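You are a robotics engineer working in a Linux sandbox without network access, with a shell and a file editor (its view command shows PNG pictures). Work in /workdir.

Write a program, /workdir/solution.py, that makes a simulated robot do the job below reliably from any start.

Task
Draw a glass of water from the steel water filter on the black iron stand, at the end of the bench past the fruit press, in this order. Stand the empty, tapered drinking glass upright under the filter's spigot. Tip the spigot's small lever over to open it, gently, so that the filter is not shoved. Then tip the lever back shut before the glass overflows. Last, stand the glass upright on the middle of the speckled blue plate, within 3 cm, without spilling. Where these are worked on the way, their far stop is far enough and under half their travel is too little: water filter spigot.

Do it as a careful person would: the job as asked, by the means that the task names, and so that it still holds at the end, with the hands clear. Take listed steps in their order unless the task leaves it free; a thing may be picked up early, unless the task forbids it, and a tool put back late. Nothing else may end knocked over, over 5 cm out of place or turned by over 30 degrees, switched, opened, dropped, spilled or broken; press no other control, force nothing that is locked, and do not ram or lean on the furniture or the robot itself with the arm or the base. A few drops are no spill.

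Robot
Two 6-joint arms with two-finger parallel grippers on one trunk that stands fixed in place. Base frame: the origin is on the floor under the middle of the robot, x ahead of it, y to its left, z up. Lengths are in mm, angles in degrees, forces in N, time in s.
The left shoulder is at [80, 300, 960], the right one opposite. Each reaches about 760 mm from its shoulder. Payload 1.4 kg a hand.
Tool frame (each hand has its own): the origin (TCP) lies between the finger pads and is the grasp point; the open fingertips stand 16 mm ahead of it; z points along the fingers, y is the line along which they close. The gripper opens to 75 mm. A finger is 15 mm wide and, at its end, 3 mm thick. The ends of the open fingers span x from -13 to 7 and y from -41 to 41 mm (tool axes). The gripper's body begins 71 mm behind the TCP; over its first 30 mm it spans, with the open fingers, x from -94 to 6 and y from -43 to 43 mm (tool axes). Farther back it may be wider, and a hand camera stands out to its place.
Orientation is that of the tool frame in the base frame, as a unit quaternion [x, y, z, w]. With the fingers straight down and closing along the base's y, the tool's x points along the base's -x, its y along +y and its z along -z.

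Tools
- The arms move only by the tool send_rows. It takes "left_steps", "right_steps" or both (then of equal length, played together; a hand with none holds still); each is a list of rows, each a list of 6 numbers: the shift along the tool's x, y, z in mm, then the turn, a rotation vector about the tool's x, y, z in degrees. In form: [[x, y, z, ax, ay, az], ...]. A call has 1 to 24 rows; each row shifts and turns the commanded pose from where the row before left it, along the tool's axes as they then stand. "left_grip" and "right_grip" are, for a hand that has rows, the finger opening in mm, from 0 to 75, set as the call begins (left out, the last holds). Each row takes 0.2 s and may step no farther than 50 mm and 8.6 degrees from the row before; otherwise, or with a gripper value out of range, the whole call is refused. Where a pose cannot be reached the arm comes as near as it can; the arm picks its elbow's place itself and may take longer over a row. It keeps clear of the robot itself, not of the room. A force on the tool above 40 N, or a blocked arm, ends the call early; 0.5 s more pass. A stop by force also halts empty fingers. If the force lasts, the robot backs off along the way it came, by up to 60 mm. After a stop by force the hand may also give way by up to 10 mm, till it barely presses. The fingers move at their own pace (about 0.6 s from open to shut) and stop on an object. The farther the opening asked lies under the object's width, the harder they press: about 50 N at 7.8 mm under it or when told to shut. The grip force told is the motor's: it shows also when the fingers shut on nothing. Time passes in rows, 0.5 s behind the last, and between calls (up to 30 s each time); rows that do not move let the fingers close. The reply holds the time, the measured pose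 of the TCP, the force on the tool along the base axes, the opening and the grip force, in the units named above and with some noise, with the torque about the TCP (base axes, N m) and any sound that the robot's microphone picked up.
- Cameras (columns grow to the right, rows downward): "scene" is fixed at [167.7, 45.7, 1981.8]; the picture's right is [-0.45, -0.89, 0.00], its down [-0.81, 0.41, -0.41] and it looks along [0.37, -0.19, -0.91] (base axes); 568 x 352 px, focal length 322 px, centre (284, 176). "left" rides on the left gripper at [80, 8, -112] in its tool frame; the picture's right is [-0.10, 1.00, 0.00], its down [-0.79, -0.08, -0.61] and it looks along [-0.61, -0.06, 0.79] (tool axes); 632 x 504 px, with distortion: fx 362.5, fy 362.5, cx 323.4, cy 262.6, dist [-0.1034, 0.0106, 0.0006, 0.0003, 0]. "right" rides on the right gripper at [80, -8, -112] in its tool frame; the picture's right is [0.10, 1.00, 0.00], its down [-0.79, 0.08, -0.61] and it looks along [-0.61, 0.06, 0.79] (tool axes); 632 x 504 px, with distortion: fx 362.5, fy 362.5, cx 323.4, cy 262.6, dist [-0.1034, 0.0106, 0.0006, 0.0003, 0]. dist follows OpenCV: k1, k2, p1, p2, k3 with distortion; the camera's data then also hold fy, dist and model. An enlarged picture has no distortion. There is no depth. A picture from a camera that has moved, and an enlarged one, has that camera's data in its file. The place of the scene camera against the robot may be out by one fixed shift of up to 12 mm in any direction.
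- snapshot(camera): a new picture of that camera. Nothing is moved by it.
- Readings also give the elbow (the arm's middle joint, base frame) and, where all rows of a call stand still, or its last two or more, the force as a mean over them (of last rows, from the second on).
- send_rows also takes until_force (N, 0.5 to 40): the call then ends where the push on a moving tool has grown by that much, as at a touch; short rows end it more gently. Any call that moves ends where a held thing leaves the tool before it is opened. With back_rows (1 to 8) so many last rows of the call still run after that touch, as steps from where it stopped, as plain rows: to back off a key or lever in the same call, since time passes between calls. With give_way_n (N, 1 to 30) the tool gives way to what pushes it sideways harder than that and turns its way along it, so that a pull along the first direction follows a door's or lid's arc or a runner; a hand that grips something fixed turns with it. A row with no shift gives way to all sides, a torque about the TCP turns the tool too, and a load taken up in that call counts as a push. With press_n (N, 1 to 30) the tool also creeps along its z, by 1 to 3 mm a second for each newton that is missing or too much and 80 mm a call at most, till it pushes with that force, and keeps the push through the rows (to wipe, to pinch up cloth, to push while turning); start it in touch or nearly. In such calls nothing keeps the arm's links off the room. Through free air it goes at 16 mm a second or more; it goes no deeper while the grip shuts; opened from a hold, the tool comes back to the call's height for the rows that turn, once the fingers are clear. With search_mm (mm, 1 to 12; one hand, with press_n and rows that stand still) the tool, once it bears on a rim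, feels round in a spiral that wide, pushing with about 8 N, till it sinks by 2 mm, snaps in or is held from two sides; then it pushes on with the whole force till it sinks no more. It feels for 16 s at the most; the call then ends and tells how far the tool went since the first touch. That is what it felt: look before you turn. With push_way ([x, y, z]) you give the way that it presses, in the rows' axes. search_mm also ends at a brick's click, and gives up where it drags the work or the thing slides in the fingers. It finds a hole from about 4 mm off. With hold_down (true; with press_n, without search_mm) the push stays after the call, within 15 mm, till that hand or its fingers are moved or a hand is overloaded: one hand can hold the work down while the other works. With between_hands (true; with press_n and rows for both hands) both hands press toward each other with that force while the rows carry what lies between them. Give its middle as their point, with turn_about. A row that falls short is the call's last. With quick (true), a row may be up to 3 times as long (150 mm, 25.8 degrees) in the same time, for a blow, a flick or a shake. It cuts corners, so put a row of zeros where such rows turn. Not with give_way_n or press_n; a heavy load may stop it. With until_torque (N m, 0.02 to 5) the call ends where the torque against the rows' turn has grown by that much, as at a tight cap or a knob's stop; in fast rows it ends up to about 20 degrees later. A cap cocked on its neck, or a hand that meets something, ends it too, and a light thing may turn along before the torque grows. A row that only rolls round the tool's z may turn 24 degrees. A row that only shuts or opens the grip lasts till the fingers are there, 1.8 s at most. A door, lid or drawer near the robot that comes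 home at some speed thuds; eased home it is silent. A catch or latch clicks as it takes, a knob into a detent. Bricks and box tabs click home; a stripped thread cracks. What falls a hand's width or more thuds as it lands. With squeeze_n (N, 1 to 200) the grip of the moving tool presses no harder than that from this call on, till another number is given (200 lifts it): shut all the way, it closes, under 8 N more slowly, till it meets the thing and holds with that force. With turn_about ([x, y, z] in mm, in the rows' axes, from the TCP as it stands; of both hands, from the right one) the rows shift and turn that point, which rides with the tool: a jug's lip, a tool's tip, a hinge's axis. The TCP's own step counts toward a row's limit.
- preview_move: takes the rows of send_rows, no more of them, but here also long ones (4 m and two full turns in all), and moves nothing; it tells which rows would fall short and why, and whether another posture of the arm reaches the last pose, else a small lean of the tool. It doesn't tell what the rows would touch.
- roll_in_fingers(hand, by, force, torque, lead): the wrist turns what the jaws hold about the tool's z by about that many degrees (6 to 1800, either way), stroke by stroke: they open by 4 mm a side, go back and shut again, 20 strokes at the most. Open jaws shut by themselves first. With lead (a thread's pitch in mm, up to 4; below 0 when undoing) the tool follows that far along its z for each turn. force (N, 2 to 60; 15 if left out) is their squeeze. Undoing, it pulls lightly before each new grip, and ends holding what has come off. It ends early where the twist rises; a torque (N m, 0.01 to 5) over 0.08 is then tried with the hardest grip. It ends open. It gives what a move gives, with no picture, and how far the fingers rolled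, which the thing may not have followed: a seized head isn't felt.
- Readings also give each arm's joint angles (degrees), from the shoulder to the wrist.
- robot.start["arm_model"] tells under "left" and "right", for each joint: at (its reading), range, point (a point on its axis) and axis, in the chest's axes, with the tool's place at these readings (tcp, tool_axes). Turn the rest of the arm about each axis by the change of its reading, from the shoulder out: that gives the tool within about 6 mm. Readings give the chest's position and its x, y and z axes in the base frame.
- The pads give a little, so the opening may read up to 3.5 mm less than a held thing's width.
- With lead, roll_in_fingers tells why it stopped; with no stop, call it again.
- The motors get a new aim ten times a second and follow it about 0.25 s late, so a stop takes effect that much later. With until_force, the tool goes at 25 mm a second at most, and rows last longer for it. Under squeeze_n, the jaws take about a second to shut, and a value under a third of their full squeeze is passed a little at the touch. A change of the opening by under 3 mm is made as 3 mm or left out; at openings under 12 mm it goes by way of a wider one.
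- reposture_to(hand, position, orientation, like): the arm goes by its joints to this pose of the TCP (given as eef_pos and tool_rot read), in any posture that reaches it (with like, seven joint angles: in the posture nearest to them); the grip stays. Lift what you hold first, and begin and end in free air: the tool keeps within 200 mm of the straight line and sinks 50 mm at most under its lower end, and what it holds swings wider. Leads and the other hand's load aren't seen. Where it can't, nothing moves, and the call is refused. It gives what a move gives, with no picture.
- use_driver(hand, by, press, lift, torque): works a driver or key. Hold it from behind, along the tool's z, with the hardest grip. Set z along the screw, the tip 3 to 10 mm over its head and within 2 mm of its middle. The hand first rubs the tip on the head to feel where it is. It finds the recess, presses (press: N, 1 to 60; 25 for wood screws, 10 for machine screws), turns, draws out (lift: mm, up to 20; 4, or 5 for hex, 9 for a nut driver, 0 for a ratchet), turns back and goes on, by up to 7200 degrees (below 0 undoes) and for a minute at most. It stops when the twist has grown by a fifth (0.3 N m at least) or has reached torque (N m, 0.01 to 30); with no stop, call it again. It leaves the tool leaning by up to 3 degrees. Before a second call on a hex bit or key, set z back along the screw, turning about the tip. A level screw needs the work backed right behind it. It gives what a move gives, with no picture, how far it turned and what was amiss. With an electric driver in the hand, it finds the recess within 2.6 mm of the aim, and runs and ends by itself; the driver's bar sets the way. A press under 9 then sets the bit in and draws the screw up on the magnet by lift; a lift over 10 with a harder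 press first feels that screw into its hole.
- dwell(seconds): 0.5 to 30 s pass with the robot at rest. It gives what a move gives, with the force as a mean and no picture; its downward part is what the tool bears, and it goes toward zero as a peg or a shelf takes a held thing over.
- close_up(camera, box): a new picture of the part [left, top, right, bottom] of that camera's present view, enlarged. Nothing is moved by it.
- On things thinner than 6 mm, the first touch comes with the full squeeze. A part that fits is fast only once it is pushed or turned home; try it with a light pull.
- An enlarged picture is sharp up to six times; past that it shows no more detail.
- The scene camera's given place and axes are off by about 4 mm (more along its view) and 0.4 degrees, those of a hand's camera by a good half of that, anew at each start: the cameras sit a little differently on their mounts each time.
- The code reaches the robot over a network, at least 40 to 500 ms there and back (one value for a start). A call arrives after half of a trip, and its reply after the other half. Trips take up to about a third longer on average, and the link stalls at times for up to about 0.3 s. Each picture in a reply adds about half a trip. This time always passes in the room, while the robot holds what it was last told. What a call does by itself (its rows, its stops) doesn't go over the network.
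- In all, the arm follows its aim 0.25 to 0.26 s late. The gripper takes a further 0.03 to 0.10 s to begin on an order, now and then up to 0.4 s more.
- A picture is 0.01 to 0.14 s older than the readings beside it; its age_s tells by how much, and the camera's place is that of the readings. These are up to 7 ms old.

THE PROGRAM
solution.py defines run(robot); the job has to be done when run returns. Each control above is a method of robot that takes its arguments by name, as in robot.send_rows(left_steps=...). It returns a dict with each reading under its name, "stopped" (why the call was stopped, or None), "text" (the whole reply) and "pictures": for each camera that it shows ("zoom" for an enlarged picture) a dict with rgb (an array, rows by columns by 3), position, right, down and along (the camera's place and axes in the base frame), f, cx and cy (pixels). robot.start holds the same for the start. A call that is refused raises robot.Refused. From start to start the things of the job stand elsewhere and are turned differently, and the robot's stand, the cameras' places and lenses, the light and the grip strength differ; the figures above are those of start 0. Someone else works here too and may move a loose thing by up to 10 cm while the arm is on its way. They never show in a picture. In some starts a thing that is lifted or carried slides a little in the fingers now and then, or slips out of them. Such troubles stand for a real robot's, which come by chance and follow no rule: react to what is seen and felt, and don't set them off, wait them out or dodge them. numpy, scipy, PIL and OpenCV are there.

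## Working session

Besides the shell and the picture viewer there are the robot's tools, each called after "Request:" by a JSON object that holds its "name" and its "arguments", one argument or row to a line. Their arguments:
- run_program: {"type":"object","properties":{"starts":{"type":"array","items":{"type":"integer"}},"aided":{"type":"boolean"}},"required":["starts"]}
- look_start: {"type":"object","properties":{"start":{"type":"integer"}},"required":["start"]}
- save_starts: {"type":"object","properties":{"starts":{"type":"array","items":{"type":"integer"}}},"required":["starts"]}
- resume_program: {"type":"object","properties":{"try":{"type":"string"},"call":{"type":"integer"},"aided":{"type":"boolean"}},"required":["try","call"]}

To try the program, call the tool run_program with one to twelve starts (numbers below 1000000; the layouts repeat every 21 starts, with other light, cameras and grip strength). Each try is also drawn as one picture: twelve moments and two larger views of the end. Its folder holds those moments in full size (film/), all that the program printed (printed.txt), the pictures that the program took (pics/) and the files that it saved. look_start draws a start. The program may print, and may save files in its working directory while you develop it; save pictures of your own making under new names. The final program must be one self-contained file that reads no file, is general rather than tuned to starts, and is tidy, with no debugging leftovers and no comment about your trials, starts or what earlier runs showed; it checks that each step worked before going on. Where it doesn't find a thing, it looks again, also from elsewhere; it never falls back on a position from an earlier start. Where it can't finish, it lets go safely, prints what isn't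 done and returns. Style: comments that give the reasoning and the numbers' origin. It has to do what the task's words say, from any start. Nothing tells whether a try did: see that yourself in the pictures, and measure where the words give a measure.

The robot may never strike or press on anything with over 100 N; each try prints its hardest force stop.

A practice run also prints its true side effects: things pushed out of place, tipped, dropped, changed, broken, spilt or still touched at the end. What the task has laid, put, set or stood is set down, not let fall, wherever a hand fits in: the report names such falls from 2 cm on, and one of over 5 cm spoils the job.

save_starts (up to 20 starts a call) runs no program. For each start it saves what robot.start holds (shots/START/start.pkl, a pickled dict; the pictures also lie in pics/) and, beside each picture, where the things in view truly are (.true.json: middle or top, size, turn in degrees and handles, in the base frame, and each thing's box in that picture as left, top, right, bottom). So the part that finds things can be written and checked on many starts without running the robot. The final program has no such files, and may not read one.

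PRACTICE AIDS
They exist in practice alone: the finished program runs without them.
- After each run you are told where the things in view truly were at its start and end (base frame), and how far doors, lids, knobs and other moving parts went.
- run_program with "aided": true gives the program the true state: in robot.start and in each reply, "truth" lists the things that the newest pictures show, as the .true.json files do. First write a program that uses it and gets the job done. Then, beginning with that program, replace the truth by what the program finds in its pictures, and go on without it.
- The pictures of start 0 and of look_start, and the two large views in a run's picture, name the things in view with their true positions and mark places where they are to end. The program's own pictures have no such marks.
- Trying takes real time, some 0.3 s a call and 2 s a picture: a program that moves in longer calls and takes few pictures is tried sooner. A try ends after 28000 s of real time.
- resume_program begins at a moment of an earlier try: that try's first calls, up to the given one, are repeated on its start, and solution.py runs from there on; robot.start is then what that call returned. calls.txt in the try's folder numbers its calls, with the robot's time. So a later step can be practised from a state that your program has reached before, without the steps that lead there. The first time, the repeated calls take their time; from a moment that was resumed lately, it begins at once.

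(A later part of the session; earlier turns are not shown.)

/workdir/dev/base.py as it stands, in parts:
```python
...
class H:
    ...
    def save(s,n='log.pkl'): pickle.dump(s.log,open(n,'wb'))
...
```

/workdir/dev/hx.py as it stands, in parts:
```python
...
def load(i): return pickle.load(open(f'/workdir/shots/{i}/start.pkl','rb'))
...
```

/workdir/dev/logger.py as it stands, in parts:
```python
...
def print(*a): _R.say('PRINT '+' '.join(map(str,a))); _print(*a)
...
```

Request:
{"name": "run_program", "arguments": {
  "starts": [300,301,302,303,304,305,306,307,308,309,310,311]
}}

```text
start 300: the program ran to its end; ended at 184 s after 143 calls; force stops 0; side effects: none; picture: runs/035_start300/film.png
truly, at the start (base frame, mm): drinking glass middle [518.0, -180.0, 968.0], turned -27.0 degrees; spot under the filter spigot top [685.0, -450.0, 910.0], turned -90.0 degrees; dinner plate middle [563.0, 47.0, 921.0], turned 25.0 degrees; coffee bean jar middle [500.0, 308.0, 960.0], turned 90.0 degrees; mug middle [471.0, 498.0, 954.0], turned 180.0 degrees; mug middle [610.0, 427.0, 954.0], turned 90.0 degrees; fifth bench cabinet drawer middle [644.0, -230.0, 755.0], slid to 0.0 (shut 0.0, open 410.0); dent corn jar middle [500.0, 638.0, 960.0], turned 90.0 degrees; fourth bench cabinet top drawer middle [644.0, 510.0, 755.0], slid to 0.0 (shut 0.0, open 410.0); coffee mill crank middle [675.0, 150.0, 1073.0], turned to 0.0 degrees (shut 0.0, open 360.0)
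truly, at the end (base frame, mm): drinking glass middle [561.0, 47.0, 973.0], turned -2.0 degrees; spot under the filter spigot top [685.0, -450.0, 910.0], turned -90.0 degrees; dinner plate middle [563.0, 47.0, 921.0], turned 25.0 degrees; coffee bean jar middle [500.0, 308.0, 960.0], turned 90.0 degrees; mug middle [471.0, 498.0, 954.0], turned 180.0 degrees; mug middle [610.0, 427.0, 954.0], turned 90.0 degrees; coffee mill crank middle [675.0, 150.0, 1073.0], turned to 0.0 degrees (shut 0.0, open 360.0); grain mill crank middle [687.0, 480.0, 1091.0], turned to 0.0 degrees (shut 0.0, open 360.0); dent corn jar middle [500.0, 638.0, 960.0], turned 90.0 degrees; baseboard heater thermostat dial middle [30.0, -597.0, 1215.0], turned to 0.0 degrees (shut 0.0, open 240.0)
truly, parts that move: fifth bench cabinet drawer slides from 0 (shut) to 410 (open) mm: 0 at the start, 0 to 0 on the way, 0 at the end; fourth bench cabinet top drawer slides from 0 (shut) to 410 (open) mm: 0 at the start, 0 to 0 on the way, 0 at the end; coffee mill crank turns from 0 (shut) to 360 (open) degrees: 0 at the start, 0 to 0 on the way, 0 at the end; water filter spigot turns from 0 (shut) to 50 (open) degrees: -0 at the start, -0 to -0 on the way, 0 at the end; baseboard heater thermostat dial turns from 0 (shut) to 240 (open) degrees: 0 at the start, 0 to 0 on the way, 0 at the end; fruit press lever turns from 0 (shut) to 75 (open) degrees: 0 at the start, 0 to 0 on the way, 0 at the end; grain mill crank turns from 0 (shut) to 360 (open) degrees: 0 at the start, 0 to 0 on the way, 0 at the end
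The glass holds about 210 ml.
The glass stands 1 mm from the plate's middle.

start 301: the program ran to its end; ended at 179 s after 122 calls; force stops 0; side effects: none; picture: runs/035_start301/film.png
truly, at the start (base frame, mm): drinking glass middle [522.0, -313.0, 968.0], turned 12.0 degrees; spot under the filter spigot top [685.0, -450.0, 910.0], turned -90.0 degrees; dinner plate middle [528.0, -37.0, 921.0], turned -40.0 degrees; mug middle [471.0, 382.0, 954.0], turned 180.0 degrees; coffee bean jar middle [500.0, 192.0, 960.0], turned 90.0 degrees; dent corn jar middle [500.0, 522.0, 960.0], turned 90.0 degrees; mug middle [610.0, 311.0, 954.0], turned 90.0 degrees; fifth bench cabinet drawer middle [644.0, -230.0, 755.0], slid to 0.0 (shut 0.0, open 410.0); fourth bench cabinet top drawer middle [644.0, 510.0, 755.0], slid to 0.0 (shut 0.0, open 410.0); coffee mill crank middle [675.0, 150.0, 1073.0], turned to 0.0 degrees (shut 0.0, open 360.0)
truly, at the end (base frame, mm): drinking glass middle [524.0, -38.0, 973.0], turned 38.0 degrees; spot under the filter spigot top [685.0, -450.0, 910.0], turned -90.0 degrees; dinner plate middle [528.0, -37.0, 921.0], turned -40.0 degrees; mug middle [471.0, 382.0, 954.0], turned 180.0 degrees; coffee bean jar middle [500.0, 192.0, 960.0], turned 90.0 degrees; dent corn jar middle [500.0, 522.0, 960.0], turned 90.0 degrees; mug middle [610.0, 311.0, 954.0], turned 90.0 degrees; coffee mill crank middle [675.0, 150.0, 1073.0], turned to 0.0 degrees (shut 0.0, open 360.0); grain mill crank middle [687.0, 480.0, 1091.0], turned to 0.0 degrees (shut 0.0, open 360.0)
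truly, parts that move: fifth bench cabinet drawer slides from 0 (shut) to 410 (open) mm: 0 at the start, 0 to 0 on the way, 0 at the end; fourth bench cabinet top drawer slides from 0 (shut) to 410 (open) mm: 0 at the start, 0 to 0 on the way, 0 at the end; coffee mill crank turns from 0 (shut) to 360 (open) degrees: 0 at the start, 0 to 0 on the way, 0 at the end; water filter spigot turns from 0 (shut) to 50 (open) degrees: -0 at the start, -0 to -0 on the way, 0 at the end; fruit press lever turns from 0 (shut) to 75 (open) degrees: 0 at the start, 0 to 0 on the way, 0 at the end; grain mill crank turns from 0 (shut) to 360 (open) degrees: 0 at the start, 0 to 0 on the way, 0 at the end
The glass holds about 216 ml.
The glass stands 3 mm from the plate's middle.

start 302: the program ran to its end; ended at 177 s after 129 calls; force stops 0; side effects: none; picture: runs/035_start302/film.png
truly, at the start (base frame, mm): drinking glass middle [470.0, -281.0, 968.0], turned 22.0 degrees; spot under the filter spigot top [685.0, -450.0, 910.0], turned -90.0 degrees; dinner plate middle [567.0, 79.0, 921.0], turned -138.0 degrees; coffee bean jar middle [500.0, 309.0, 960.0], turned 90.0 degrees; mug middle [471.0, 499.0, 954.0], turned 180.0 degrees; mug middle [610.0, 428.0, 954.0], turned 90.0 degrees; baseboard heater thermostat dial middle [30.0, -597.0, 1215.0], turned to 0.0 degrees (shut 0.0, open 240.0); fourth bench cabinet top drawer middle [644.0, 510.0, 755.0], slid to 0.0 (shut 0.0, open 410.0); hanging scale pan middle [-200.0, -393.0, 1014.0], slid to 0.0 (shut 0.0, open 50.0); coffee mill crank middle [675.0, 150.0, 1073.0], turned to 0.0 degrees (shut 0.0, open 360.0)
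truly, at the end (base frame, mm): drinking glass middle [561.0, 76.0, 973.0], turned 75.0 degrees; spot under the filter spigot top [685.0, -450.0, 910.0], turned -90.0 degrees; dinner plate middle [567.0, 79.0, 921.0], turned -138.0 degrees; coffee bean jar middle [500.0, 309.0, 960.0], turned 90.0 degrees; mug middle [471.0, 499.0, 954.0], turned 180.0 degrees; mug middle [610.0, 428.0, 954.0], turned 90.0 degrees; coffee mill crank middle [675.0, 150.0, 1073.0], turned to 0.0 degrees (shut 0.0, open 360.0); baseboard heater thermostat dial middle [30.0, -597.0, 1215.0], turned to 0.0 degrees (shut 0.0, open 240.0)
truly, parts that move: baseboard heater thermostat dial turns from 0 (shut) to 240 (open) degrees: 0 at the start, 0 to 0 on the way, 0 at the end; fourth bench cabinet top drawer slides from 0 (shut) to 410 (open) mm: 0 at the start, 0 to 0 on the way, 0 at the end; hanging scale pan slides from 0 (shut) to 50 (open) mm: 0 at the start, 0 to 0 on the way, 0 at the end; coffee mill crank turns from 0 (shut) to 360 (open) degrees: 0 at the start, 0 to 0 on the way, 0 at the end; water filter spigot turns from 0 (shut) to 50 (open) degrees: -0 at the start, -0 to 0.3 on the way, 0 at the end; fruit press lever turns from 0 (shut) to 75 (open) degrees: 0 at the start, 0 to 0 on the way, 0 at the end; fifth bench cabinet drawer slides from 0 (shut) to 410 (open) mm: 0 at the start, 0 to 0 on the way, 0 at the end; grain mill crank turns from 0 (shut) to 360 (open) degrees: 0 at the start, 0 to 0 on the way, 0 at the end
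The glass holds about 213 ml.
The glass stands 7 mm from the plate's middle.

start 303: the program ran to its end; ended at 215 s after 162 calls; force stops 0; side effects: none; picture: runs/035_start303/film.png
truly, at the start (base frame, mm): drinking glass middle [607.0, -76.0, 968.0], turned 44.0 degrees; spot under the filter spigot top [685.0, -450.0, 910.0], turned -90.0 degrees; dinner plate middle [568.0, 173.0, 921.0], turned 103.0 degrees; coffee bean jar middle [500.0, 384.0, 960.0], turned 90.0 degrees; mug middle [471.0, 574.0, 954.0], turned 180.0 degrees; mug middle [610.0, 503.0, 954.0], turned 90.0 degrees; fifth bench cabinet drawer middle [644.0, -230.0, 755.0], slid to 0.0 (shut 0.0, open 410.0); fourth bench cabinet top drawer middle [644.0, 510.0, 755.0], slid to 0.0 (shut 0.0, open 410.0); coffee mill crank middle [675.0, 150.0, 1073.0], turned to 0.0 degrees (shut 0.0, open 360.0)
truly, at the end (base frame, mm): drinking glass middle [564.0, 173.0, 973.0], turned 74.0 degrees; spot under the filter spigot top [685.0, -450.0, 910.0], turned -90.0 degrees; dinner plate middle [568.0, 173.0, 921.0], turned 103.0 degrees; coffee bean jar middle [500.0, 384.0, 960.0], turned 90.0 degrees; mug middle [471.0, 574.0, 954.0], turned 180.0 degrees; mug middle [610.0, 503.0, 954.0], turned 90.0 degrees; coffee mill crank middle [675.0, 150.0, 1073.0], turned to 0.0 degrees (shut 0.0, open 360.0); grain mill crank middle [687.0, 480.0, 1091.0], turned to 0.0 degrees (shut 0.0, open 360.0)
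truly, parts that move: fifth bench cabinet drawer slides from 0 (shut) to 410 (open) mm: 0 at the start, 0 to 0 on the way, 0 at the end; fourth bench cabinet top drawer slides from 0 (shut) to 410 (open) mm: 0 at the start, 0 to 0 on the way, 0 at the end; coffee mill crank turns from 0 (shut) to 360 (open) degrees: 0 at the start, 0 to 0 on the way, 0 at the end; water filter spigot turns from 0 (shut) to 50 (open) degrees: -0 at the start, -0 to -0 on the way, 0 at the end; fruit press lever turns from 0 (shut) to 75 (open) degrees: 0 at the start, 0 to 0 on the way, 0 at the end; grain mill crank turns from 0 (shut) to 360 (open) degrees: 0 at the start, 0 to 0 on the way, 0 at the end
The glass holds about 210 ml.
The glass stands 4 mm from the plate's middle.

start 304: the program ran to its end; ended at 231 s after 158 calls; force stops 0; side effects: none; picture: runs/035_start304/film.png
truly, at the start (base frame, mm): drinking glass middle [474.0, -187.0, 968.0], turned -154.0 degrees; spot under the filter spigot top [685.0, -450.0, 910.0], turned -90.0 degrees; water filter spigot middle [690.0, -450.0, 1116.0], turned to -0.0 degrees (shut 0.0, open 50.0); dinner plate middle [566.0, 214.0, 921.0], turned -75.0 degrees; coffee bean jar middle [500.0, 412.0, 960.0], turned 90.0 degrees; fifth bench cabinet drawer middle [644.0, -230.0, 755.0], slid to 0.0 (shut 0.0, open 410.0); mug middle [610.0, 531.0, 954.0], turned 90.0 degrees; fourth bench cabinet top drawer middle [644.0, 510.0, 755.0], slid to 0.0 (shut 0.0, open 410.0); coffee mill crank middle [675.0, 150.0, 1073.0], turned to 0.0 degrees (shut 0.0, open 360.0)
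truly, at the end (base frame, mm): drinking glass middle [563.0, 214.0, 973.0], turned -106.0 degrees; spot under the filter spigot top [685.0, -450.0, 910.0], turned -90.0 degrees; water filter spigot middle [690.0, -449.0, 1116.0], turned to 0.0 degrees (shut 0.0, open 50.0); dinner plate middle [566.0, 214.0, 921.0], turned -75.0 degrees; coffee bean jar middle [500.0, 412.0, 960.0], turned 90.0 degrees; coffee mill crank middle [675.0, 150.0, 1073.0], turned to 0.0 degrees (shut 0.0, open 360.0); mug middle [610.0, 531.0, 954.0], turned 90.0 degrees; grain mill crank middle [687.0, 480.0, 1091.0], turned to 0.0 degrees (shut 0.0, open 360.0)
truly, parts that move: water filter spigot turns from 0 (shut) to 50 (open) degrees: -0 at the start, -0 to 50 on the way, 0 at the end; fifth bench cabinet drawer slides from 0 (shut) to 410 (open) mm: 0 at the start, 0 to 0 on the way, 0 at the end; fourth bench cabinet top drawer slides from 0 (shut) to 410 (open) mm: 0 at the start, 0 to 0 on the way, 0 at the end; coffee mill crank turns from 0 (shut) to 360 (open) degrees: 0 at the start, 0 to 0 on the way, 0 at the end; fruit press lever turns from 0 (shut) to 75 (open) degrees: 0 at the start, 0 to 0 on the way, 0 at the end; grain mill crank turns from 0 (shut) to 360 (open) degrees: 0 at the start, 0 to 0 on the way, 0 at the end
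The glass holds about 216 ml.
The glass stands 5 mm from the plate's middle.

start 305: the program ran to its end; ended at 157 s after 127 calls; force stops 0; side effects: none; picture: runs/035_start305/film.png
truly, at the start (base frame, mm): drinking glass middle [537.0, -266.0, 968.0], turned 7.0 degrees; spot under the filter spigot top [685.0, -450.0, 910.0], turned -90.0 degrees; dinner plate middle [509.0, -24.0, 921.0], turned -88.0 degrees; mug middle [471.0, 381.0, 954.0], turned 180.0 degrees; coffee bean jar middle [500.0, 191.0, 960.0], turned 90.0 degrees; dent corn jar middle [500.0, 521.0, 960.0], turned 90.0 degrees; fifth bench cabinet drawer middle [644.0, -230.0, 755.0], slid to 0.0 (shut 0.0, open 410.0); fourth bench cabinet top drawer middle [644.0, 510.0, 755.0], slid to 0.0 (shut 0.0, open 410.0); coffee mill crank middle [675.0, 150.0, 1073.0], turned to 0.0 degrees (shut 0.0, open 360.0)
truly, at the end (base frame, mm): drinking glass middle [510.0, -25.0, 973.0], turned 36.0 degrees; spot under the filter spigot top [685.0, -450.0, 910.0], turned -90.0 degrees; dinner plate middle [509.0, -24.0, 921.0], turned -88.0 degrees; mug middle [471.0, 381.0, 954.0], turned 180.0 degrees; coffee bean jar middle [500.0, 191.0, 960.0], turned 90.0 degrees; dent corn jar middle [500.0, 521.0, 960.0], turned 90.0 degrees; mug middle [610.0, 310.0, 954.0], turned 90.0 degrees; coffee mill crank middle [675.0, 150.0, 1073.0], turned to 0.0 degrees (shut 0.0, open 360.0)
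truly, parts that move: fifth bench cabinet drawer slides from 0 (shut) to 410 (open) mm: 0 at the start, 0 to 0 on the way, 0 at the end; fourth bench cabinet top drawer slides from 0 (shut) to 410 (open) mm: 0 at the start, 0 to 0 on the way, 0 at the end; coffee mill crank turns from 0 (shut) to 360 (open) degrees: 0 at the start, 0 to 0 on the way, 0 at the end; water filter spigot turns from 0 (shut) to 50 (open) degrees: -0 at the start, -0 to -0 on the way, 0 at the end; baseboard heater thermostat dial turns from 0 (shut) to 240 (open) degrees: 0 at the start, 0 to 0 on the way, 0 at the end; fruit press lever turns from 0 (shut) to 75 (open) degrees: 0 at the start, 0 to 0 on the way, 0 at the end; grain mill crank turns from 0 (shut) to 360 (open) degrees: 0 at the start, 0 to 0 on the way, 0 at the end
The glass holds about 219 ml.
The glass stands 2 mm from the plate's middle.

start 306: the program ran to its end; ended at 171 s after 136 calls; force stops 0; side effects: none; picture: runs/035_start306/film.png
truly, at the start (base frame, mm): drinking glass middle [601.0, -103.0, 968.0], turned -108.0 degrees; spot under the filter spigot top [685.0, -450.0, 910.0], turned -90.0 degrees; dinner plate middle [528.0, 141.0, 921.0], turned 82.0 degrees; coffee bean jar middle [500.0, 376.0, 960.0], turned 90.0 degrees; mug middle [610.0, 495.0, 954.0], turned 90.0 degrees; fifth bench cabinet drawer middle [644.0, -230.0, 755.0], slid to 0.0 (shut 0.0, open 410.0); fourth bench cabinet top drawer middle [644.0, 510.0, 755.0], slid to 0.0 (shut 0.0, open 410.0); coffee mill crank middle [675.0, 150.0, 1073.0], turned to 0.0 degrees (shut 0.0, open 360.0)
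truly, at the end (base frame, mm): drinking glass middle [529.0, 144.0, 973.0], turned -87.0 degrees; spot under the filter spigot top [685.0, -450.0, 910.0], turned -90.0 degrees; dinner plate middle [528.0, 141.0, 921.0], turned 82.0 degrees; coffee bean jar middle [500.0, 376.0, 960.0], turned 90.0 degrees; mug middle [610.0, 495.0, 954.0], turned 90.0 degrees; coffee mill crank middle [675.0, 150.0, 1073.0], turned to 0.0 degrees (shut 0.0, open 360.0)
truly, parts that move: fifth bench cabinet drawer slides from 0 (shut) to 410 (open) mm: 0 at the start, 0 to 0 on the way, 0 at the end; fourth bench cabinet top drawer slides from 0 (shut) to 410 (open) mm: 0 at the start, 0 to 0 on the way, 0 at the end; coffee mill crank turns from 0 (shut) to 360 (open) degrees: 0 at the start, 0 to 0 on the way, 0 at the end; water filter spigot turns from 0 (shut) to 50 (open) degrees: -0 at the start, -0 to -0 on the way, 0 at the end; fruit press lever turns from 0 (shut) to 75 (open) degrees: 0 at the start, 0 to 0 on the way, 0 at the end; grain mill crank turns from 0 (shut) to 360 (open) degrees: 0 at the start, 0 to 0 on the way, 0 at the end
The glass holds about 213 ml.
The glass stands 4 mm from the plate's middle.

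start 307: the program ran to its end; ended at 202 s after 121 calls; force stops 0; side effects: none; picture: runs/035_start307/film.png
truly, at the start (base frame, mm): drinking glass middle [485.0, -352.0, 968.0], turned 179.0 degrees; spot under the filter spigot top [685.0, -450.0, 910.0], turned -90.0 degrees; dinner plate middle [516.0, -48.0, 921.0], turned -104.0 degrees; coffee bean jar middle [500.0, 271.0, 960.0], turned 90.0 degrees; mug middle [471.0, 461.0, 954.0], turned 180.0 degrees; mug middle [610.0, 390.0, 954.0], turned 90.0 degrees; dent corn jar middle [500.0, 601.0, 960.0], turned 90.0 degrees; fifth bench cabinet drawer middle [644.0, -230.0, 755.0], slid to 0.0 (shut 0.0, open 410.0); fourth bench cabinet top drawer middle [644.0, 510.0, 755.0], slid to 0.0 (shut 0.0, open 410.0); coffee mill crank middle [675.0, 150.0, 1073.0], turned to 0.0 degrees (shut 0.0, open 360.0); venison cube middle [486.0, 706.0, 930.0], turned 90.0 degrees
truly, at the end (base frame, mm): drinking glass middle [512.0, -49.0, 973.0], turned -133.0 degrees; spot under the filter spigot top [685.0, -450.0, 910.0], turned -90.0 degrees; dinner plate middle [516.0, -48.0, 921.0], turned -104.0 degrees; coffee bean jar middle [500.0, 271.0, 960.0], turned 90.0 degrees; mug middle [471.0, 461.0, 954.0], turned 180.0 degrees; mug middle [610.0, 390.0, 954.0], turned 90.0 degrees; dent corn jar middle [500.0, 601.0, 960.0], turned 90.0 degrees; coffee mill crank middle [675.0, 150.0, 1073.0], turned to 0.0 degrees (shut 0.0, open 360.0); grain mill crank middle [687.0, 480.0, 1091.0], turned to 0.0 degrees (shut 0.0, open 360.0); baseboard heater thermostat dial middle [30.0, -597.0, 1215.0], turned to 0.0 degrees (shut 0.0, open 240.0)
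truly, parts that move: fifth bench cabinet drawer slides from 0 (shut) to 410 (open) mm: 0 at the start, 0 to 0 on the way, 0 at the end; fourth bench cabinet top drawer slides from 0 (shut) to 410 (open) mm: 0 at the start, 0 to 0 on the way, 0 at the end; coffee mill crank turns from 0 (shut) to 360 (open) degrees: 0 at the start, 0 to 0 on the way, 0 at the end; water filter spigot turns from 0 (shut) to 50 (open) degrees: -0 at the start, -0 to -0 on the way, 0 at the end; baseboard heater thermostat dial turns from 0 (shut) to 240 (open) degrees: 0 at the start, 0 to 0 on the way, 0 at the end; fruit press lever turns from 0 (shut) to 75 (open) degrees: 0 at the start, 0 to 0 on the way, 0 at the end; grain mill crank turns from 0 (shut) to 360 (open) degrees: 0 at the start, 0 to 0 on the way, 0 at the end
The glass holds about 226 ml.
The glass stands 5 mm from the plate's middle.

start 308: the program ran to its end; ended at 357 s after 224 calls; force stops 0; side effects: none; picture: runs/035_start308/film.png
truly, at the start (base frame, mm): drinking glass middle [542.0, -98.0, 968.0], turned 73.0 degrees; spot under the filter spigot top [685.0, -450.0, 910.0], turned -90.0 degrees; water filter spigot middle [690.0, -450.0, 1116.0], turned to -0.0 degrees (shut 0.0, open 50.0); dinner plate middle [560.0, 92.0, 921.0], turned -6.0 degrees; coffee bean jar middle [500.0, 346.0, 960.0], turned 90.0 degrees; mug middle [471.0, 536.0, 954.0], turned 180.0 degrees; mug middle [610.0, 465.0, 954.0], turned 90.0 degrees; fifth bench cabinet drawer middle [644.0, -230.0, 755.0], slid to 0.0 (shut 0.0, open 410.0); fourth bench cabinet top drawer middle [644.0, 510.0, 755.0], slid to 0.0 (shut 0.0, open 410.0); coffee mill crank middle [675.0, 150.0, 1073.0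], turned to 0.0 degrees (shut 0.0, open 360.0)
truly, at the end (base frame, mm): drinking glass middle [559.0, 92.0, 973.0], turned 74.0 degrees; spot under the filter spigot top [685.0, -450.0, 910.0], turned -90.0 degrees; water filter spigot middle [690.0, -450.0, 1116.0], turned to 0.0 degrees (shut 0.0, open 50.0); dinner plate middle [560.0, 92.0, 921.0], turned -6.0 degrees; coffee bean jar middle [500.0, 346.0, 960.0], turned 90.0 degrees; mug middle [471.0, 536.0, 954.0], turned 180.0 degrees; mug middle [610.0, 465.0, 954.0], turned 90.0 degrees; coffee mill crank middle [675.0, 150.0, 1073.0], turned to 0.0 degrees (shut 0.0, open 360.0)
truly, parts that move: water filter spigot turns from 0 (shut) to 50 (open) degrees: -0 at the start, -0 to 50 on the way, 0 at the end; fifth bench cabinet drawer slides from 0 (shut) to 410 (open) mm: 0 at the start, 0 to 0 on the way, 0 at the end; fourth bench cabinet top drawer slides from 0 (shut) to 410 (open) mm: 0 at the start, 0 to 0 on the way, 0 at the end; coffee mill crank turns from 0 (shut) to 360 (open) degrees: 0 at the start, 0 to 0 on the way, 0 at the end; fruit press lever turns from 0 (shut) to 75 (open) degrees: 0 at the start, 0 to 0 on the way, 0 at the end; grain mill crank turns from 0 (shut) to 360 (open) degrees: 0 at the start, 0 to 0 on the way, 0 at the end
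The glass holds about 213 ml.
Trouble: the glass has slid in the fingers
Trouble: the glass has slid in the fingers
Trouble: the glass has slid in the fingers
The glass stands 1 mm from the plate's middle.

start 309: the program ran to its end; ended at 189 s after 123 calls; force stops 0; side effects: none; picture: runs/035_start309/film.png
truly, at the start (base frame, mm): drinking glass middle [488.0, -257.0, 968.0], turned -38.0 degrees; spot under the filter spigot top [685.0, -450.0, 910.0], turned -90.0 degrees; dinner plate middle [499.0, 5.0, 921.0], turned 178.0 degrees; mug middle [471.0, 380.0, 954.0], turned 180.0 degrees; coffee bean jar middle [500.0, 190.0, 960.0], turned 90.0 degrees; dent corn jar middle [500.0, 520.0, 960.0], turned 90.0 degrees; mug middle [610.0, 309.0, 954.0], turned 90.0 degrees; fifth bench cabinet drawer middle [644.0, -230.0, 755.0], slid to 0.0 (shut 0.0, open 410.0); venison cube middle [486.0, 625.0, 930.0], turned 90.0 degrees; venison cube middle [515.0, 625.0, 930.0], turned 90.0 degrees; meat bowl middle [500.0, 640.0, 933.0], turned 90.0 degrees; venison cube middle [486.0, 654.0, 930.0], turned 90.0 degrees; venison cube middle [515.0, 654.0, 930.0], turned 90.0 degrees; fourth bench cabinet top drawer middle [644.0, 510.0, 755.0], slid to 0.0 (shut 0.0, open 410.0); coffee mill crank middle [675.0, 150.0, 1073.0], turned to 0.0 degrees (shut 0.0, open 360.0)
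truly, at the end (base frame, mm): drinking glass middle [496.0, 2.0, 973.0], turned 2.0 degrees; spot under the filter spigot top [685.0, -450.0, 910.0], turned -90.0 degrees; dinner plate middle [499.0, 5.0, 921.0], turned 178.0 degrees; mug middle [471.0, 380.0, 954.0], turned 180.0 degrees; coffee bean jar middle [500.0, 190.0, 960.0], turned 90.0 degrees; dent corn jar middle [500.0, 520.0, 960.0], turned 90.0 degrees; mug middle [610.0, 309.0, 954.0], turned 90.0 degrees; coffee mill crank middle [675.0, 150.0, 1073.0], turned to 0.0 degrees (shut 0.0, open 360.0); venison cube middle [486.0, 625.0, 930.0], turned 90.0 degrees; grain mill crank middle [687.0, 480.0, 1091.0], turned to 0.0 degrees (shut 0.0, open 360.0); venison cube middle [515.0, 625.0, 930.0], turned 90.0 degrees; meat bowl middle [500.0, 640.0, 933.0], turned 90.0 degrees; venison cube middle [486.0, 654.0, 930.0], turned 90.0 degrees; venison cube middle [515.0, 654.0, 930.0], turned 90.0 degrees
truly, parts that move: fifth bench cabinet drawer slides from 0 (shut) to 410 (open) mm: 0 at the start, 0 to 0 on the way, 0 at the end; fourth bench cabinet top drawer slides from 0 (shut) to 410 (open) mm: 0 at the start, 0 to 0 on the way, 0 at the end; coffee mill crank turns from 0 (shut) to 360 (open) degrees: 0 at the start, 0 to 0 on the way, 0 at the end; water filter spigot turns from 0 (shut) to 50 (open) degrees: -0 at the start, -0 to -0 on the way, 0 at the end; fruit press lever turns from 0 (shut) to 75 (open) degrees: 0 at the start, 0 to 0 on the way, 0 at the end; grain mill crank turns from 0 (shut) to 360 (open) degrees: 0 at the start, 0 to 0 on the way, 0 at the end
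The glass holds about 216 ml.
The glass stands 4 mm from the plate's middle.

start 310: the program ran to its end; ended at 164 s after 133 calls; force stops 0; side effects: none; picture: runs/035_start310/film.png
truly, at the start (base frame, mm): drinking glass middle [613.0, -290.0, 968.0], turned 112.0 degrees; spot under the filter spigot top [685.0, -450.0, 910.0], turned -90.0 degrees; water filter spigot middle [690.0, -450.0, 1116.0], turned to -0.0 degrees (shut 0.0, open 50.0); dinner plate middle [541.0, 7.0, 921.0], turned -22.0 degrees; mug middle [471.0, 500.0, 954.0], turned 180.0 degrees; mug middle [610.0, 429.0, 954.0], turned 90.0 degrees; fifth bench cabinet drawer middle [644.0, -230.0, 755.0], slid to 0.0 (shut 0.0, open 410.0); fourth bench cabinet top drawer middle [644.0, 510.0, 755.0], slid to 0.0 (shut 0.0, open 410.0)
truly, at the end (base frame, mm): drinking glass middle [538.0, 7.0, 973.0], turned 139.0 degrees; spot under the filter spigot top [685.0, -450.0, 910.0], turned -90.0 degrees; water filter spigot middle [691.0, -450.0, 1116.0], turned to 0.0 degrees (shut 0.0, open 50.0); dinner plate middle [541.0, 7.0, 921.0], turned -22.0 degrees; mug middle [471.0, 500.0, 954.0], turned 180.0 degrees; mug middle [610.0, 429.0, 954.0], turned 90.0 degrees; coffee mill crank middle [675.0, 150.0, 1073.0], turned to 0.0 degrees (shut 0.0, open 360.0)
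truly, parts that move: water filter spigot turns from 0 (shut) to 50 (open) degrees: -0 at the start, -0 to 50 on the way, 0 at the end; fifth bench cabinet drawer slides from 0 (shut) to 410 (open) mm: 0 at the start, 0 to 0 on the way, 0 at the end; fourth bench cabinet top drawer slides from 0 (shut) to 410 (open) mm: 0 at the start, 0 to 0 on the way, 0 at the end; fruit press lever turns from 0 (shut) to 75 (open) degrees: 0 at the start, 0 to 0 on the way, 0 at the end; coffee mill crank turns from 0 (shut) to 360 (open) degrees: 0 at the start, 0 to 0 on the way, 0 at the end; grain mill crank turns from 0 (shut) to 360 (open) degrees: 0 at the start, 0 to 0 on the way, 0 at the end
The glass holds about 210 ml.
The glass stands 4 mm from the plate's middle.

start 311: the program ran to its end; ended at 173 s after 127 calls; force stops 0; side effects: none; picture: runs/035_start311/film.png
truly, at the start (base frame, mm): drinking glass middle [345.0, -260.0, 968.0], turned -56.0 degrees; spot under the filter spigot top [585.0, -450.0, 910.0], turned -90.0 degrees; dinner plate middle [516.0, 56.0, 921.0], turned -119.0 degrees; coffee bean jar middle [400.0, 390.0, 960.0], turned 90.0 degrees; mug middle [510.0, 509.0, 954.0], turned 90.0 degrees; mug middle [371.0, 580.0, 954.0], turned 180.0 degrees; coffee mill crank middle [575.0, 150.0, 1073.0], turned to 0.0 degrees (shut 0.0, open 360.0); grain mill crank middle [587.0, 480.0, 1091.0], turned to 0.0 degrees (shut 0.0, open 360.0); baseboard heater thermostat dial middle [-70.0, -597.0, 1215.0], turned to 0.0 degrees (shut 0.0, open 240.0); fourth bench cabinet top drawer middle [544.0, 510.0, 755.0], slid to 0.0 (shut 0.0, open 410.0)
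truly, at the end (base frame, mm): drinking glass middle [513.0, 57.0, 973.0], turned 26.0 degrees; spot under the filter spigot top [585.0, -450.0, 910.0], turned -90.0 degrees; dinner plate middle [516.0, 56.0, 921.0], turned -119.0 degrees; coffee bean jar middle [400.0, 390.0, 960.0], turned 90.0 degrees; coffee mill crank middle [575.0, 150.0, 1073.0], turned to 0.0 degrees (shut 0.0, open 360.0); mug middle [510.0, 509.0, 954.0], turned 90.0 degrees; grain mill crank middle [587.0, 480.0, 1091.0], turned to 0.0 degrees (shut 0.0, open 360.0); mug middle [371.0, 580.0, 954.0], turned 180.0 degrees; fifth bench cabinet drawer middle [544.0, -230.0, 755.0], slid to 0.0 (shut 0.0, open 410.0); water filter middle [705.0, -450.0, 1154.0], turned -90.0 degrees
truly, parts that move: coffee mill crank turns from 0 (shut) to 360 (open) degrees: 0 at the start, 0 to 0 on the way, 0 at the end; grain mill crank turns from 0 (shut) to 360 (open) degrees: 0 at the start, 0 to 0 on the way, 0 at the end; baseboard heater thermostat dial turns from 0 (shut) to 240 (open) degrees: 0 at the start, 0 to 0 on the way, 0 at the end; fourth bench cabinet top drawer slides from 0 (shut) to 410 (open) mm: 0 at the start, 0 to 0 on the way, 0 at the end; water filter spigot turns from 0 (shut) to 50 (open) degrees: -0 at the start, -0 to -0 on the way, 0 at the end; fruit press lever turns from 0 (shut) to 75 (open) degrees: 0 at the start, 0 to 0 on the way, 0 at the end; fifth bench cabinet drawer slides from 0 (shut) to 410 (open) mm: 0 at the start, 0 to 0 on the way, 0 at the end
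The glass holds about 210 ml.
The glass stands 2 mm from the plate's middle.
```

View /workdir/runs/035_start300/film.png

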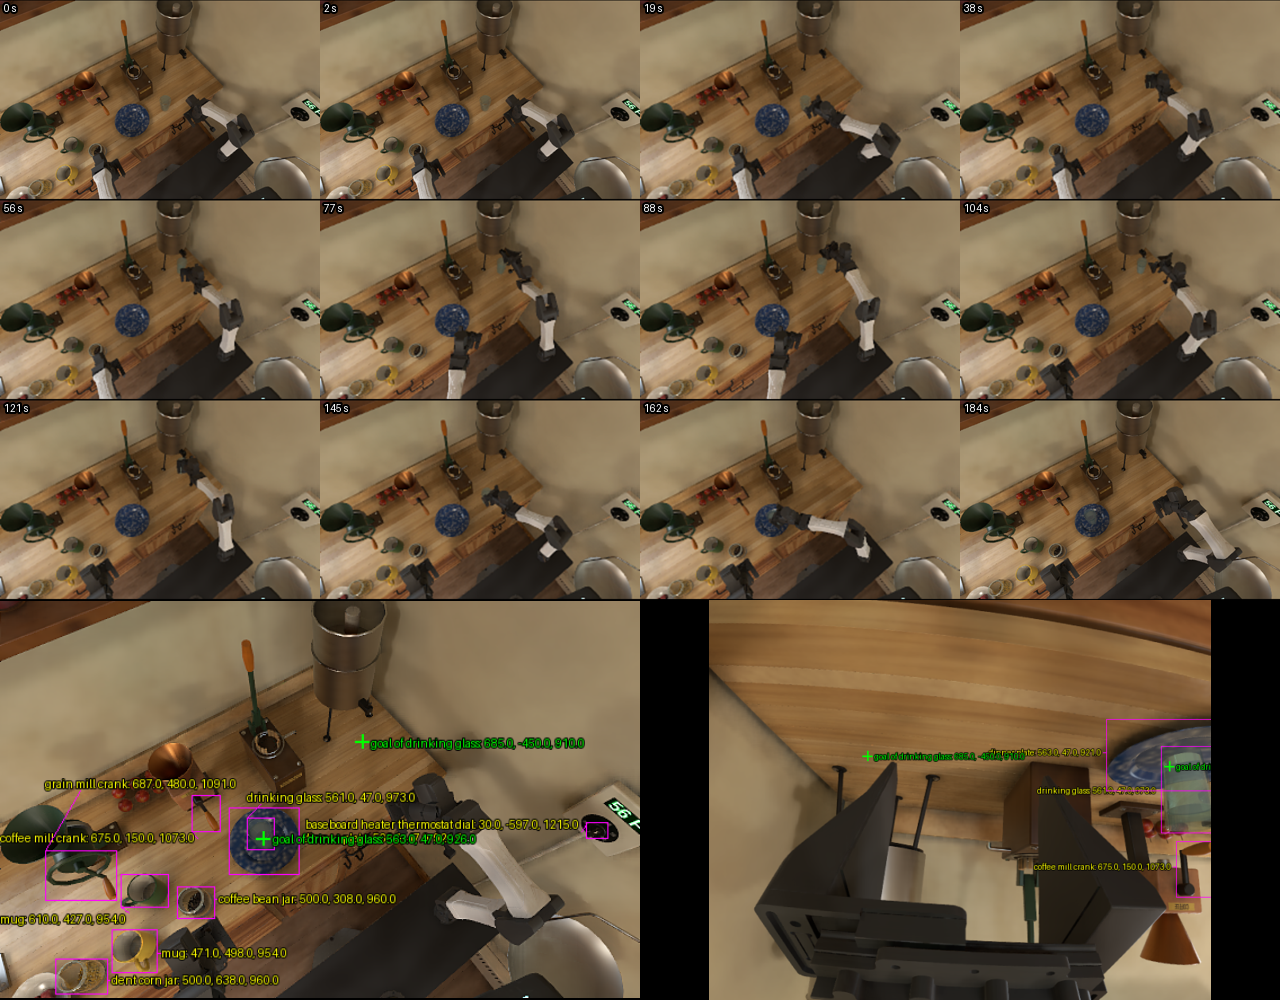

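```bash
cd /workdir; ls runs/035_start300 runs/035_start300/pics | head -90; cut -c1-200 runs/035_start300/calls.txt | sed -n 55,100p
```

```text
runs/035_start300:
calls.txt
film
film.png
pics
printed.txt
solution.py

runs/035_start300/pics:
000_left.json
000_left.png
000_right.json
000_right.png
000_scene.json
000_scene.png
001_scene.json
001_scene.png
002_zoom.json
002_zoom.png
003_scene.json
003_scene.png
004_zoom.json
004_zoom.png
005_scene.json
005_scene.png
009_zoom.json
009_zoom.png
010_zoom.json
010_zoom.png
012_right.json
012_right.png
013_zoom.json
013_zoom.png
016_zoom.json
016_zoom.png
018_zoom.json
018_zoom.png
021_zoom.json
021_zoom.png
023_right.json
023_right.png
027_right.json
027_right.png
029_right.json
029_right.png
032_right.json
032_right.png
034_right.json
034_right.png
036_right.json
036_right.png
039_right.json
039_right.png
042_right.json
042_right.png
044_right.json
044_right.png
047_right.json
047_right.png
058_zoom.json
058_zoom.png
059_zoom.json
059_zoom.png
060_zoom.json
060_zoom.png
064_zoom.json
064_zoom.png
066_zoom.json
066_zoom.png
075_zoom.json
075_zoom.png
076_zoom.json
076_zoom.png
081_zoom.json
081_zoom.png
083_zoom.json
083_zoom.png
089_zoom.json
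089_zoom.png
090_zoom.json
090_zoom.png
091_zoom.json
091_zoom.png
098_scene.json
098_scene.png
099_zoom.json
099_zoom.png
100_zoom.json
100_zoom.png
102_zoom.json
55 74.3 s close_up
56 77.2 s send_rows
57 78.2 s send_rows
58 79.3 s send_rows
59 80.3 s send_rows
60 81.3 s send_rows
61 82.4 s send_rows
62 82.5 s close_up
63 83.1 s close_up
64 85.5 s send_rows
65 86.5 s send_rows
66 87.5 s send_rows
67 87.7 s close_up
68 88.8 s dwell
69 89.0 s close_up
70 90.2 s dwell
71 93.7 s send_rows
72 95.2 s send_rows
73 96.6 s send_rows
74 96.7 s close_up
75 97.3 s close_up
76 97.5 s close_up
77 98.8 s send_rows
78 102.7 s send_rows
79 104.3 s send_rows
80 107.2 s send_rows
81 107.3 s snapshot
82 107.6 s close_up
83 108.1 s close_up
84 109.9 s send_rows
85 110.1 s close_up
86 112.1 s send_rows
87 113.2 s send_rows
88 114.2 s send_rows
89 115.4 s send_rows
90 115.5 s close_up
91 117.6 s send_rows
92 118.7 s send_rows
93 118.8 s close_up
94 120.5 s send_rows
95 120.8 s snapshot
96 123.1 s send_rows
97 124.5 s send_rows
98 124.7 s snapshot
99 128.0 s send_rows
100 129.0 s send_rows
```

```bash
cd /workdir; cat > dev/water_check.py <<'EOF'
import sys, glob, json, os, numpy as np
from PIL import Image, ImageDraw
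rows=[]
for d in sys.argv[2:]:
    left=[]
    for j in sorted(glob.glob(d+'/pics/*_zoom.json')):
        c=json.load(open(j)); p=np.array(c['position']); a=np.array(c['along'])
        # the watcher: low, looking toward -y
        if p[2]<1150 and a[1]<-0.6 and p[1]>-100: left.append(j[:-5]+'.png')
    rows.append((d,left))
    print(d,[os.path.basename(x)[:3] for x in left])
W,H=210,300
cols=6
n=len(rows)
im=Image.new('RGB',(W*cols,H*((n+1)//2)))
for i,(d,left) in enumerate(rows):
    pick=[left[3],left[-2],left[-1]]
    for k,f in enumerate(pick):
        a=Image.open(f).convert('RGB').rotate(180); w,h=a.size
        a=a.crop((w//2-int(h*0.35),0,w//2+int(h*0.35),h)).resize((W,H))
        ImageDraw.Draw(a).text((3,3),d[-3:]+' '+['before','during','after'][k],fill=(255,255,0))
        im.paste(a,((i%2*3+k)*W,i//2*H))
im.save(sys.argv[1])
EOF
python3 dev/water_check.py v/w1.png runs/035_start30[0-5]; python3 dev/water_check.py v/w2.png runs/035_start30[6-9] runs/035_start31[01]
```

```text
runs/035_start300 ['058', '059', '075', '076', '081', '083', '091']
runs/035_start301 ['054', '055', '068', '069', '074', '076', '084']
runs/035_start302 ['056', '057', '069', '070', '075', '077', '085']
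runs/035_start303 ['066', '067', '083', '084', '089', '091', '099', '149', '151', '154', '156']
runs/035_start304 ['060', '061', '075', '076', '081', '084', '092', '143', '145', '148']
runs/035_start305 ['058', '059', '071', '072', '077', '079', '081', '089']
runs/035_start306 ['063', '064', '076', '077', '082', '084', '086', '094']
runs/035_start307 ['057', '058', '070', '071', '076', '084']
runs/035_start308 ['066', '067', '084', '085', '090', '098']
runs/035_start309 ['058', '059', '070', '072', '077', '085']
runs/035_start310 ['064', '065', '079', '080', '085', '087', '096']
runs/035_start311 ['056', '057', '071', '072', '077', '080', '088']
```

```bash
cd /workdir; sed -i 's/if p\[2\]<1150 and a\[1\]<-0.6 and p\[1\]>-100:/if p[2]<1150 and a[1]<-0.6 and p[1]>-100 and int(os.path.basename(j)[:3])<125:/' dev/water_check.py; python3 dev/water_check.py v/w1.png runs/035_start30[0-5]; python3 dev/water_check.py v/w2.png runs/035_start30[6-9] runs/035_start31[01]
```

```text
runs/035_start300 ['058', '059', '075', '076', '081', '083', '091']
runs/035_start301 ['054', '055', '068', '069', '074', '076', '084']
runs/035_start302 ['056', '057', '069', '070', '075', '077', '085']
runs/035_start303 ['066', '067', '083', '084', '089', '091', '099']
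runs/035_start304 ['060', '061', '075', '076', '081', '084', '092']
runs/035_start305 ['058', '059', '071', '072', '077', '079', '081', '089']
runs/035_start306 ['063', '064', '076', '077', '082', '084', '086', '094']
runs/035_start307 ['057', '058', '070', '071', '076', '084']
runs/035_start308 ['066', '067', '084', '085', '090', '098']
runs/035_start309 ['058', '059', '070', '072', '077', '085']
runs/035_start310 ['064', '065', '079', '080', '085', '087', '096']
runs/035_start311 ['056', '057', '071', '072', '077', '080', '088']
```

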